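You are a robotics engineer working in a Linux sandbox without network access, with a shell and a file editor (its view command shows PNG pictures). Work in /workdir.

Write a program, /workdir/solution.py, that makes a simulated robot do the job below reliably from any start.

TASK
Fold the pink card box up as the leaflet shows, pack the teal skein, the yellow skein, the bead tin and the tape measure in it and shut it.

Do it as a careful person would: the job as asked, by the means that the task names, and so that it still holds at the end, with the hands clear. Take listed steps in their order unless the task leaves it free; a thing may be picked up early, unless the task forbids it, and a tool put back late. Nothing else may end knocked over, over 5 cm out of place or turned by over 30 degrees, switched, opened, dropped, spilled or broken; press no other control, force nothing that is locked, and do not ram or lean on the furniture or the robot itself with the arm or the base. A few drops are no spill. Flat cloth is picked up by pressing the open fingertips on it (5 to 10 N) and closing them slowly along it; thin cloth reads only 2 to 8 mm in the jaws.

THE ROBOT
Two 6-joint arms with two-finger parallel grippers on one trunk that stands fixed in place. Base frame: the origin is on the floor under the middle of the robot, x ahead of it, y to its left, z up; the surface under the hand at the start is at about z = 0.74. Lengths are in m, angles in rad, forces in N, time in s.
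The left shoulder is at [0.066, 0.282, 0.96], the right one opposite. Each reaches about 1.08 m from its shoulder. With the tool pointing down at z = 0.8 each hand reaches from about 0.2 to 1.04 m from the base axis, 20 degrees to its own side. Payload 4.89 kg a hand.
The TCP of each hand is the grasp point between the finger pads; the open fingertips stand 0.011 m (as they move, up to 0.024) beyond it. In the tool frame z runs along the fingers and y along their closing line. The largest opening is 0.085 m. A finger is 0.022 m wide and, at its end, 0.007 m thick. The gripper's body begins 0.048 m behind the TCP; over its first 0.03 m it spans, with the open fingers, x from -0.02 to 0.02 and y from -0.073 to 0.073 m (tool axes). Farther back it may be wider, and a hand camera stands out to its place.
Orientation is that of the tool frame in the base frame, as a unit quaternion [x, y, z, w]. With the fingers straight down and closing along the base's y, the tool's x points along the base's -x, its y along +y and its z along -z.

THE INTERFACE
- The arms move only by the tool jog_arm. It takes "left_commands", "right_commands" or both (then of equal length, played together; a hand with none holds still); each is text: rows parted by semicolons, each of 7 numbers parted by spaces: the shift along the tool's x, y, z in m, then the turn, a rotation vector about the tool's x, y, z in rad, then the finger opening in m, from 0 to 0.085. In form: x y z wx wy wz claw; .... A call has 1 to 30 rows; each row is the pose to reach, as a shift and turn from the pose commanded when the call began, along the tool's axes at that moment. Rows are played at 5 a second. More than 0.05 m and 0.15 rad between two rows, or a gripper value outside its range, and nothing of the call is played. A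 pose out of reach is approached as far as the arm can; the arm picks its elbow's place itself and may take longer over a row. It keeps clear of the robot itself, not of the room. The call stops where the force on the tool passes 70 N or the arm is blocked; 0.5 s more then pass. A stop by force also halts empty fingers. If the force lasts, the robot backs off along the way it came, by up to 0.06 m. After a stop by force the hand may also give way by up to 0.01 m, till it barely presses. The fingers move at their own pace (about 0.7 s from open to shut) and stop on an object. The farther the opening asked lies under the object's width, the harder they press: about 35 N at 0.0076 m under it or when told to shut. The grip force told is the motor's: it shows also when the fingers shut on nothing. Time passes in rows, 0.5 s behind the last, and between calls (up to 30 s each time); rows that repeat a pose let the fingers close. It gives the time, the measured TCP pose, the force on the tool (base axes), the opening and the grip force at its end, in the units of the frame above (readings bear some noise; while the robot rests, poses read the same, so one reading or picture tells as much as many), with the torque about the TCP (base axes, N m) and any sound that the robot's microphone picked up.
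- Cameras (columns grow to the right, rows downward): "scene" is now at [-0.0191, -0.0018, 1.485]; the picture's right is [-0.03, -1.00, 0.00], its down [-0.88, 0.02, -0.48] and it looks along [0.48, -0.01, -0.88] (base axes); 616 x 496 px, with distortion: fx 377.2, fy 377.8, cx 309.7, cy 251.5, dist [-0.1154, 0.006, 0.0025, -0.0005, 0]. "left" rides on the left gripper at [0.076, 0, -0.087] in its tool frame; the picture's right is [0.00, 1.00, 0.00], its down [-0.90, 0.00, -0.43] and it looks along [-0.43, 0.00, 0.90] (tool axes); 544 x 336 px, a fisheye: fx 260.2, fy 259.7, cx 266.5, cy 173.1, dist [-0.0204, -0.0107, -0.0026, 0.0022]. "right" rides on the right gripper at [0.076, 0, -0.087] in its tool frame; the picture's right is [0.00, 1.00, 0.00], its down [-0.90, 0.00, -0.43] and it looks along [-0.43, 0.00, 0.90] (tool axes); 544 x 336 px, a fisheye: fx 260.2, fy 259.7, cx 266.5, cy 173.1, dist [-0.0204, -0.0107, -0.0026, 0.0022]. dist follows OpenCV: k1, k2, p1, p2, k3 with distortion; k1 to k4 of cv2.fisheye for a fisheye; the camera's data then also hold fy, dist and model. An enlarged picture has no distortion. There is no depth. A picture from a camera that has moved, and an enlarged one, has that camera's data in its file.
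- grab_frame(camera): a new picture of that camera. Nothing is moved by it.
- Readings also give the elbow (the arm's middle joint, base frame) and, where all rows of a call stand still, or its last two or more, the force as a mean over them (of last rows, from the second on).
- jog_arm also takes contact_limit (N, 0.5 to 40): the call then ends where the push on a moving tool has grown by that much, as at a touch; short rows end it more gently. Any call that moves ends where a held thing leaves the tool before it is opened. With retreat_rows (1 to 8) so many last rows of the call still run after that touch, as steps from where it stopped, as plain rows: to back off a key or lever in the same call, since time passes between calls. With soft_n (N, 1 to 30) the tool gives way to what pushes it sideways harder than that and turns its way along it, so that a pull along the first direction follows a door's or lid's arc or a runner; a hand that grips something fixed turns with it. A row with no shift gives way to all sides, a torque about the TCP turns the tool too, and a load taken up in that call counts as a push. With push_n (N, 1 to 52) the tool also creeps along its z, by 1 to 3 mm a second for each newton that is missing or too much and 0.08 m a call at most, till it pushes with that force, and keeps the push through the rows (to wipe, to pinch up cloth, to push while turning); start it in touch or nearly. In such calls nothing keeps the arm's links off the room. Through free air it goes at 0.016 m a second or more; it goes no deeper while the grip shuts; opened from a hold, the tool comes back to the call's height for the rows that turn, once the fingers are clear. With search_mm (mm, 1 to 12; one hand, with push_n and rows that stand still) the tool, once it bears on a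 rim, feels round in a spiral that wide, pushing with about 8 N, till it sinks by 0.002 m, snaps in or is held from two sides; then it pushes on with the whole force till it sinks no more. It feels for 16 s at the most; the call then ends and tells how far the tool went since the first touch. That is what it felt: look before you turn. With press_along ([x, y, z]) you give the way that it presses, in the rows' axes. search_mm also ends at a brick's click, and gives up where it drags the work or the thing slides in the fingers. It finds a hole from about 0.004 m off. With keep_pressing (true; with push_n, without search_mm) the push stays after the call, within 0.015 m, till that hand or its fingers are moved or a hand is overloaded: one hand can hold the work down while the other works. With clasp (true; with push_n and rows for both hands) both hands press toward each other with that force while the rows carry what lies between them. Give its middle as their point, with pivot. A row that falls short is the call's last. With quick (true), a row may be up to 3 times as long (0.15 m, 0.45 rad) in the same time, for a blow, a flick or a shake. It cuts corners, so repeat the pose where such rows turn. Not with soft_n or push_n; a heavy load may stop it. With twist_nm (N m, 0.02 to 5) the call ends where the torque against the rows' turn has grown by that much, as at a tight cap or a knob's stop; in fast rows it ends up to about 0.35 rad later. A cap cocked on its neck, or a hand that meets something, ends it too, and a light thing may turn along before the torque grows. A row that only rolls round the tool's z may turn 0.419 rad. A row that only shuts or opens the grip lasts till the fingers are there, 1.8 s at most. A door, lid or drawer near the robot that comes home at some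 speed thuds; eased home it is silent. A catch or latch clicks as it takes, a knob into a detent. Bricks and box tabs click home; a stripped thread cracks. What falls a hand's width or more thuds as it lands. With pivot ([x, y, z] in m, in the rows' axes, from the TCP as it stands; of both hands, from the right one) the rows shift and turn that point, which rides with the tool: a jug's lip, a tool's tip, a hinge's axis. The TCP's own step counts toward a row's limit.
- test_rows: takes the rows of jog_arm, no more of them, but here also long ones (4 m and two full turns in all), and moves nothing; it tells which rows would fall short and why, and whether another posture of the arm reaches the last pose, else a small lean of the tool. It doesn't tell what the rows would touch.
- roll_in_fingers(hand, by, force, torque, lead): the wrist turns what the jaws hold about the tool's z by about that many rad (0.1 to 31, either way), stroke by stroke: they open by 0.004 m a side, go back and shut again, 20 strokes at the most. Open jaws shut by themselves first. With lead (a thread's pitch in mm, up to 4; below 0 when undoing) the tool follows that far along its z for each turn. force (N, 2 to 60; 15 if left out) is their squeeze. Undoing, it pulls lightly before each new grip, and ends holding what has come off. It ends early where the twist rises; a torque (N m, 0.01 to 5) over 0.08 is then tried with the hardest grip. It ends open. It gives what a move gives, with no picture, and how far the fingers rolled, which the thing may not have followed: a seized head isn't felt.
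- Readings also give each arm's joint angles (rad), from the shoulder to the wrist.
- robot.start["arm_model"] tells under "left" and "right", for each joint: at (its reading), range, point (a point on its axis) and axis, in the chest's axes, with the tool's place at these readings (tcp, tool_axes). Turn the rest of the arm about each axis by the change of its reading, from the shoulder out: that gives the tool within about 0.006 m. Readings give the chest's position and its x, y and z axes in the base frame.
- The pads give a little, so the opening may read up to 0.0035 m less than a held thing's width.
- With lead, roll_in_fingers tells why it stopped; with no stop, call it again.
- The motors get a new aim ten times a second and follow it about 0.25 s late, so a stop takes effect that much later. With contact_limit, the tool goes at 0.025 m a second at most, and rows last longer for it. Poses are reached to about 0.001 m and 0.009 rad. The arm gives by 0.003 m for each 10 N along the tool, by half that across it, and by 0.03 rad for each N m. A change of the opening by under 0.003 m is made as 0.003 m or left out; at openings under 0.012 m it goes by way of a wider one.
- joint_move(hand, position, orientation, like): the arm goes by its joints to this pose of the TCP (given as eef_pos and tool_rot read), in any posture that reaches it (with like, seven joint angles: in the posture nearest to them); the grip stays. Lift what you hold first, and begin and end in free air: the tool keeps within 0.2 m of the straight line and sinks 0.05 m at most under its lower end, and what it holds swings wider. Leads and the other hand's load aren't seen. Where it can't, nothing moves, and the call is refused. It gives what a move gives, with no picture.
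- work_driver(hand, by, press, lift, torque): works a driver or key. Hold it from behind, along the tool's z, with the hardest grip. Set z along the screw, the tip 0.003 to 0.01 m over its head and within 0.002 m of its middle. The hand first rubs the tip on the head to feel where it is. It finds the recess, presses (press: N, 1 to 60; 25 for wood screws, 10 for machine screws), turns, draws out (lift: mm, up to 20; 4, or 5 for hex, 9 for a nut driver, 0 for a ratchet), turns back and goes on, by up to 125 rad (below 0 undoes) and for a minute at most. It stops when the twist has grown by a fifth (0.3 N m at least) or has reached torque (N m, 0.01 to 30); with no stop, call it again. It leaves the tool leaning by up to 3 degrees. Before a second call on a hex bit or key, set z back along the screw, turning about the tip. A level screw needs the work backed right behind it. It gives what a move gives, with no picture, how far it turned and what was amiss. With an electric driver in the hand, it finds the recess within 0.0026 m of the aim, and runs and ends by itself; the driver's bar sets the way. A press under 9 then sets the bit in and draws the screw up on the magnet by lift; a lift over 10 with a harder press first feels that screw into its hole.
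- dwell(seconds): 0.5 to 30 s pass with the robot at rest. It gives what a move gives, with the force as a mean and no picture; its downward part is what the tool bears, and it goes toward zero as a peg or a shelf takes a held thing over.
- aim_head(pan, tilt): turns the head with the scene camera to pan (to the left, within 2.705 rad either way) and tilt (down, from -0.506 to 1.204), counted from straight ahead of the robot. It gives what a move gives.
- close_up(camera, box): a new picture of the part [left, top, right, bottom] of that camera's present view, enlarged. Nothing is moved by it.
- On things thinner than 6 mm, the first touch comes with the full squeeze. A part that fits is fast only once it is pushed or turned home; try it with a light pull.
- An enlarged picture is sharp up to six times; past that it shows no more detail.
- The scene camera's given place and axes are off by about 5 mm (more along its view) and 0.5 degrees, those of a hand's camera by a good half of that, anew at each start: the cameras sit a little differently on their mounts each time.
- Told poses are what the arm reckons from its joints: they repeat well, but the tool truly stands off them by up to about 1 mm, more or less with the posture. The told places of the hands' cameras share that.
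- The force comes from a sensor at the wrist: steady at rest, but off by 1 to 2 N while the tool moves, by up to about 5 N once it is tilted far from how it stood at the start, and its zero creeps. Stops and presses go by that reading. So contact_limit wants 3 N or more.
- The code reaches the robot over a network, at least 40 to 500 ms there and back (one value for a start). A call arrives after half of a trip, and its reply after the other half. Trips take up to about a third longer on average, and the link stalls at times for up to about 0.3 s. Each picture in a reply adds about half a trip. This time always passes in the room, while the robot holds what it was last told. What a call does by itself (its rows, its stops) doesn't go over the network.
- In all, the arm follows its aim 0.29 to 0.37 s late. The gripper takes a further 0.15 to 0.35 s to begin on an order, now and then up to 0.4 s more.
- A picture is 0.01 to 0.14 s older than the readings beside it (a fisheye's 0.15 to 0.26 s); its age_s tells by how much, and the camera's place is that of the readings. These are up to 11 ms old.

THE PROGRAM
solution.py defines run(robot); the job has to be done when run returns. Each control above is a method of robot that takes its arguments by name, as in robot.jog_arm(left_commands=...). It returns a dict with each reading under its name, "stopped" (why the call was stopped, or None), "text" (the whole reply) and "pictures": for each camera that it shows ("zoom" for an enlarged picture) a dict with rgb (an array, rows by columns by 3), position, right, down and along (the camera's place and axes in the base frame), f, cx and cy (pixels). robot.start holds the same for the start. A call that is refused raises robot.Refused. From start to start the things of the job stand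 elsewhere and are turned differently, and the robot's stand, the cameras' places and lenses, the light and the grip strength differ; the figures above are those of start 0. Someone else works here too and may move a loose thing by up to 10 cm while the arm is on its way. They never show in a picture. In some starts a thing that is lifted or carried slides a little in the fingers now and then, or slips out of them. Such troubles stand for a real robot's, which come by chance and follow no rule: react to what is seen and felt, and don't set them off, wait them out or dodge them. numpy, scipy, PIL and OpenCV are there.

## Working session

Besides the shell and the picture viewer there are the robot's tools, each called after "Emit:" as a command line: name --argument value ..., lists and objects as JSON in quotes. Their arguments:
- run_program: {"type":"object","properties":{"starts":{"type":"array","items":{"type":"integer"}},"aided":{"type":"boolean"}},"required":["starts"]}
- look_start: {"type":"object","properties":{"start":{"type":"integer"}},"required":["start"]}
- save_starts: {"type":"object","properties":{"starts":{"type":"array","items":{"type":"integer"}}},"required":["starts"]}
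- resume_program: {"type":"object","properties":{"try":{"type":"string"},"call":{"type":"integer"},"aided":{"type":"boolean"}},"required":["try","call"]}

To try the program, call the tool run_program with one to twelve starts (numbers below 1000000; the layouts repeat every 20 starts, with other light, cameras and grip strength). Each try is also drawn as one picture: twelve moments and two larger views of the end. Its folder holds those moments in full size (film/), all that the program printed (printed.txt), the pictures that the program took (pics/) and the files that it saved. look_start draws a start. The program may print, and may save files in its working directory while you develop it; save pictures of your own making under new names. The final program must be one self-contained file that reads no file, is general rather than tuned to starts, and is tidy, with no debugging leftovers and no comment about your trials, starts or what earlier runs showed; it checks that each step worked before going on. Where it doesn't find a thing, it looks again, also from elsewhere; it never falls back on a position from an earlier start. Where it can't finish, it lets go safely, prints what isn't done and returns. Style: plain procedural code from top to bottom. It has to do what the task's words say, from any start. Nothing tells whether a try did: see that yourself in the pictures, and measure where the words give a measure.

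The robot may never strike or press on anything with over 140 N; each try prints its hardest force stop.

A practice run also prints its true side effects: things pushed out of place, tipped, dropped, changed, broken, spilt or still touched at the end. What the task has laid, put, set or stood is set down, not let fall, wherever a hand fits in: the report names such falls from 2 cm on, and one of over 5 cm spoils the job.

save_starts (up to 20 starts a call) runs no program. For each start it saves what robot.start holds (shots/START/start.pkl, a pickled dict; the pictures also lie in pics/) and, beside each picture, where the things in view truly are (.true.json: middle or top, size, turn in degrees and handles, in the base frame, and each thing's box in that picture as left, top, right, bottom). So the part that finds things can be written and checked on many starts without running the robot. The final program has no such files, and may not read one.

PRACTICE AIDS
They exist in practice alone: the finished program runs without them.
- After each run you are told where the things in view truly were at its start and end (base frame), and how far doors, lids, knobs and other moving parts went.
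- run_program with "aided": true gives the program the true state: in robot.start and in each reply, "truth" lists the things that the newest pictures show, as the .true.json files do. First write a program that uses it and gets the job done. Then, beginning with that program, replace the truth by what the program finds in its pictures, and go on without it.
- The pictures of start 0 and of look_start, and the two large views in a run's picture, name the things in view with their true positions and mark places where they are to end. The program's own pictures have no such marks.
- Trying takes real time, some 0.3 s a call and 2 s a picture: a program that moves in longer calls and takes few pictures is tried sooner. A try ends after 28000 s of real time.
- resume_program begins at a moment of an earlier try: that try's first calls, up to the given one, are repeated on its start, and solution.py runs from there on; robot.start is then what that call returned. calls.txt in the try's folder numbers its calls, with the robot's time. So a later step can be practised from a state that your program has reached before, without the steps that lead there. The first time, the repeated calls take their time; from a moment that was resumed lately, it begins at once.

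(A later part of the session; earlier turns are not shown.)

View /tmp/sheet_in.png

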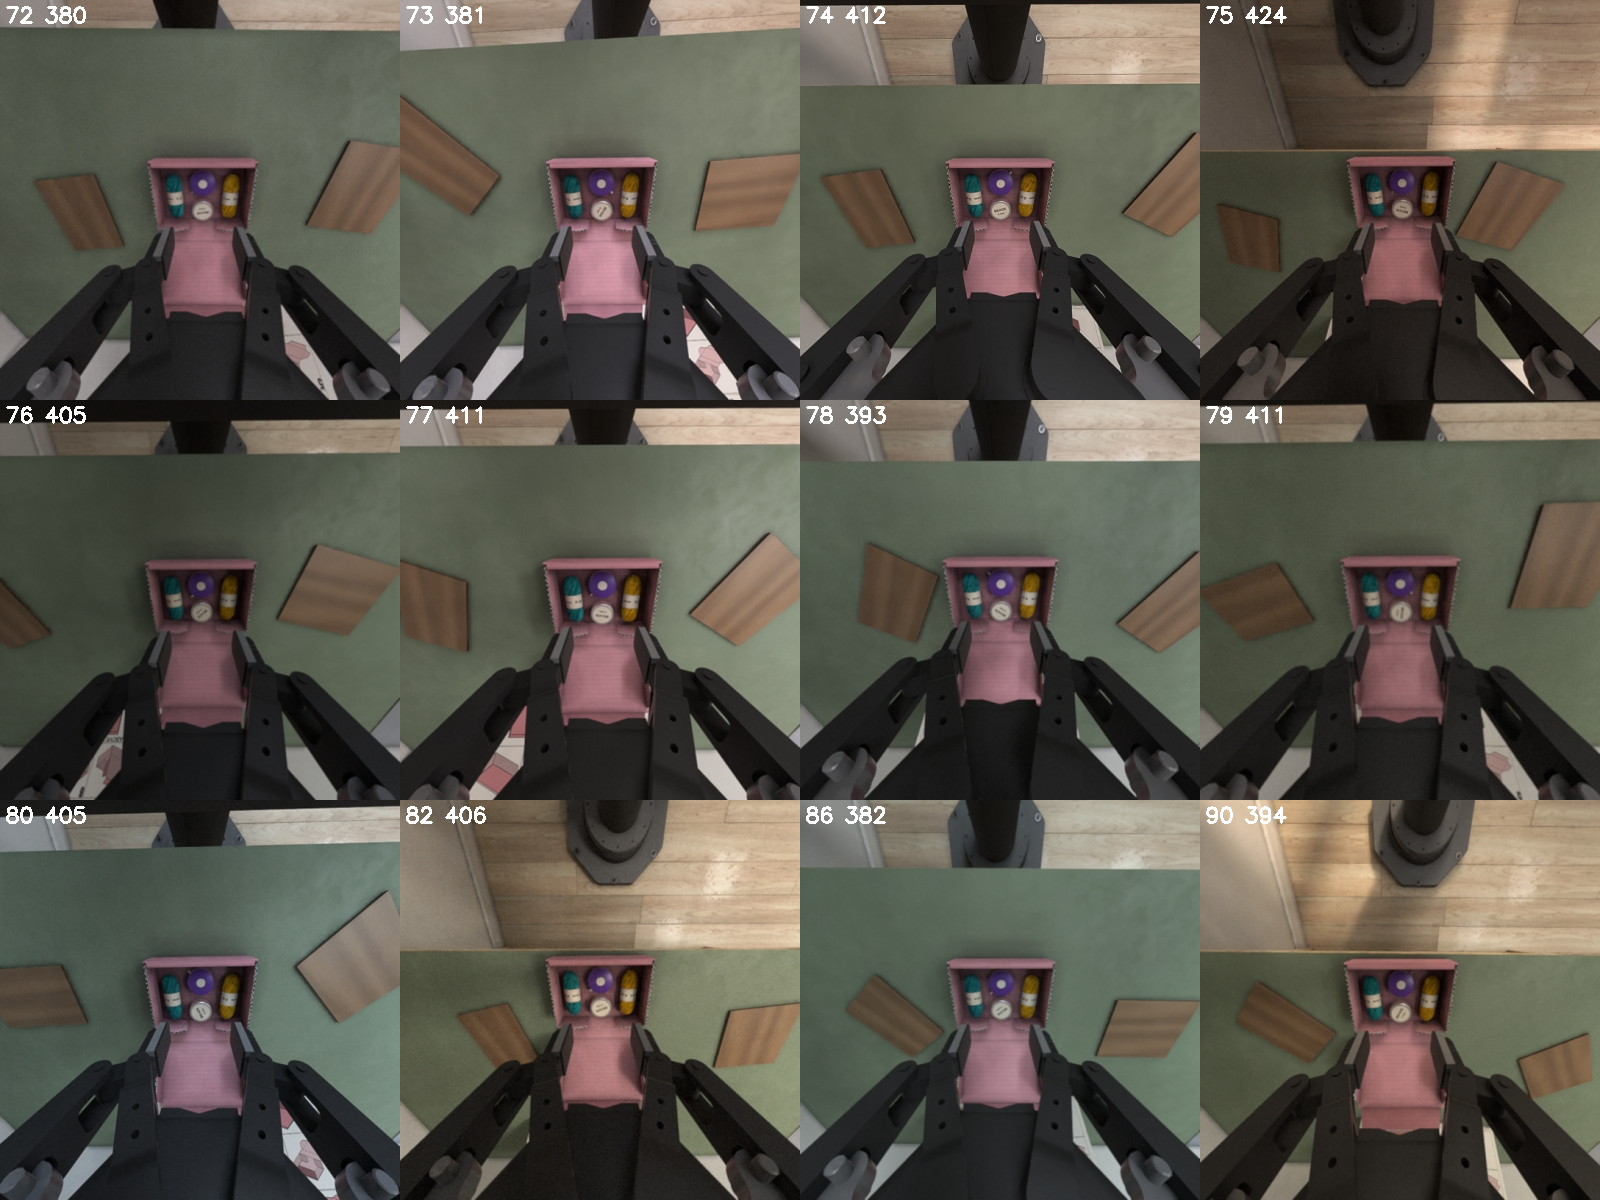

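View /workdir/runs/055_start74/film.png

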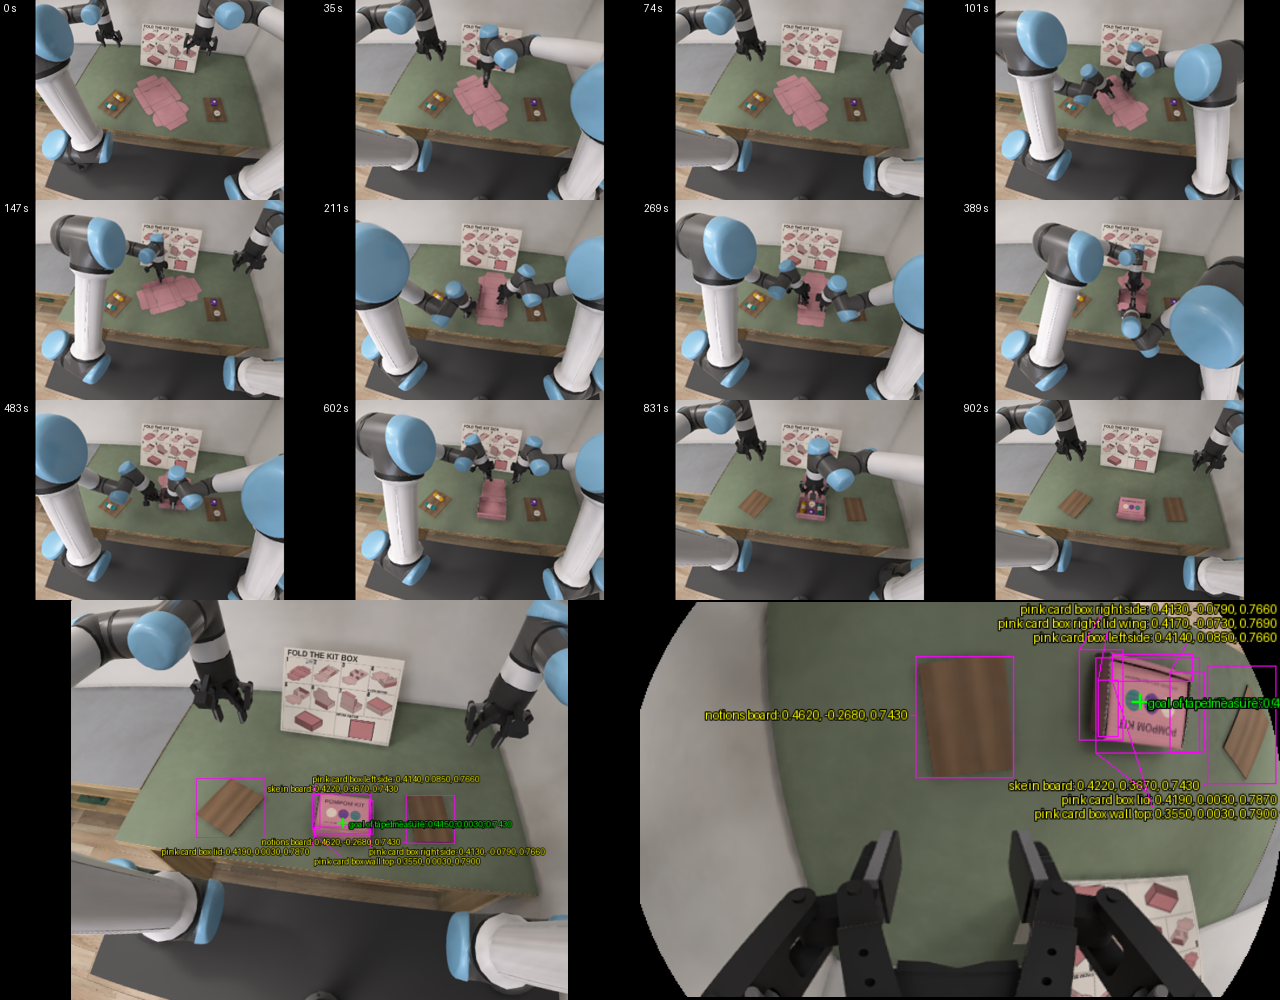

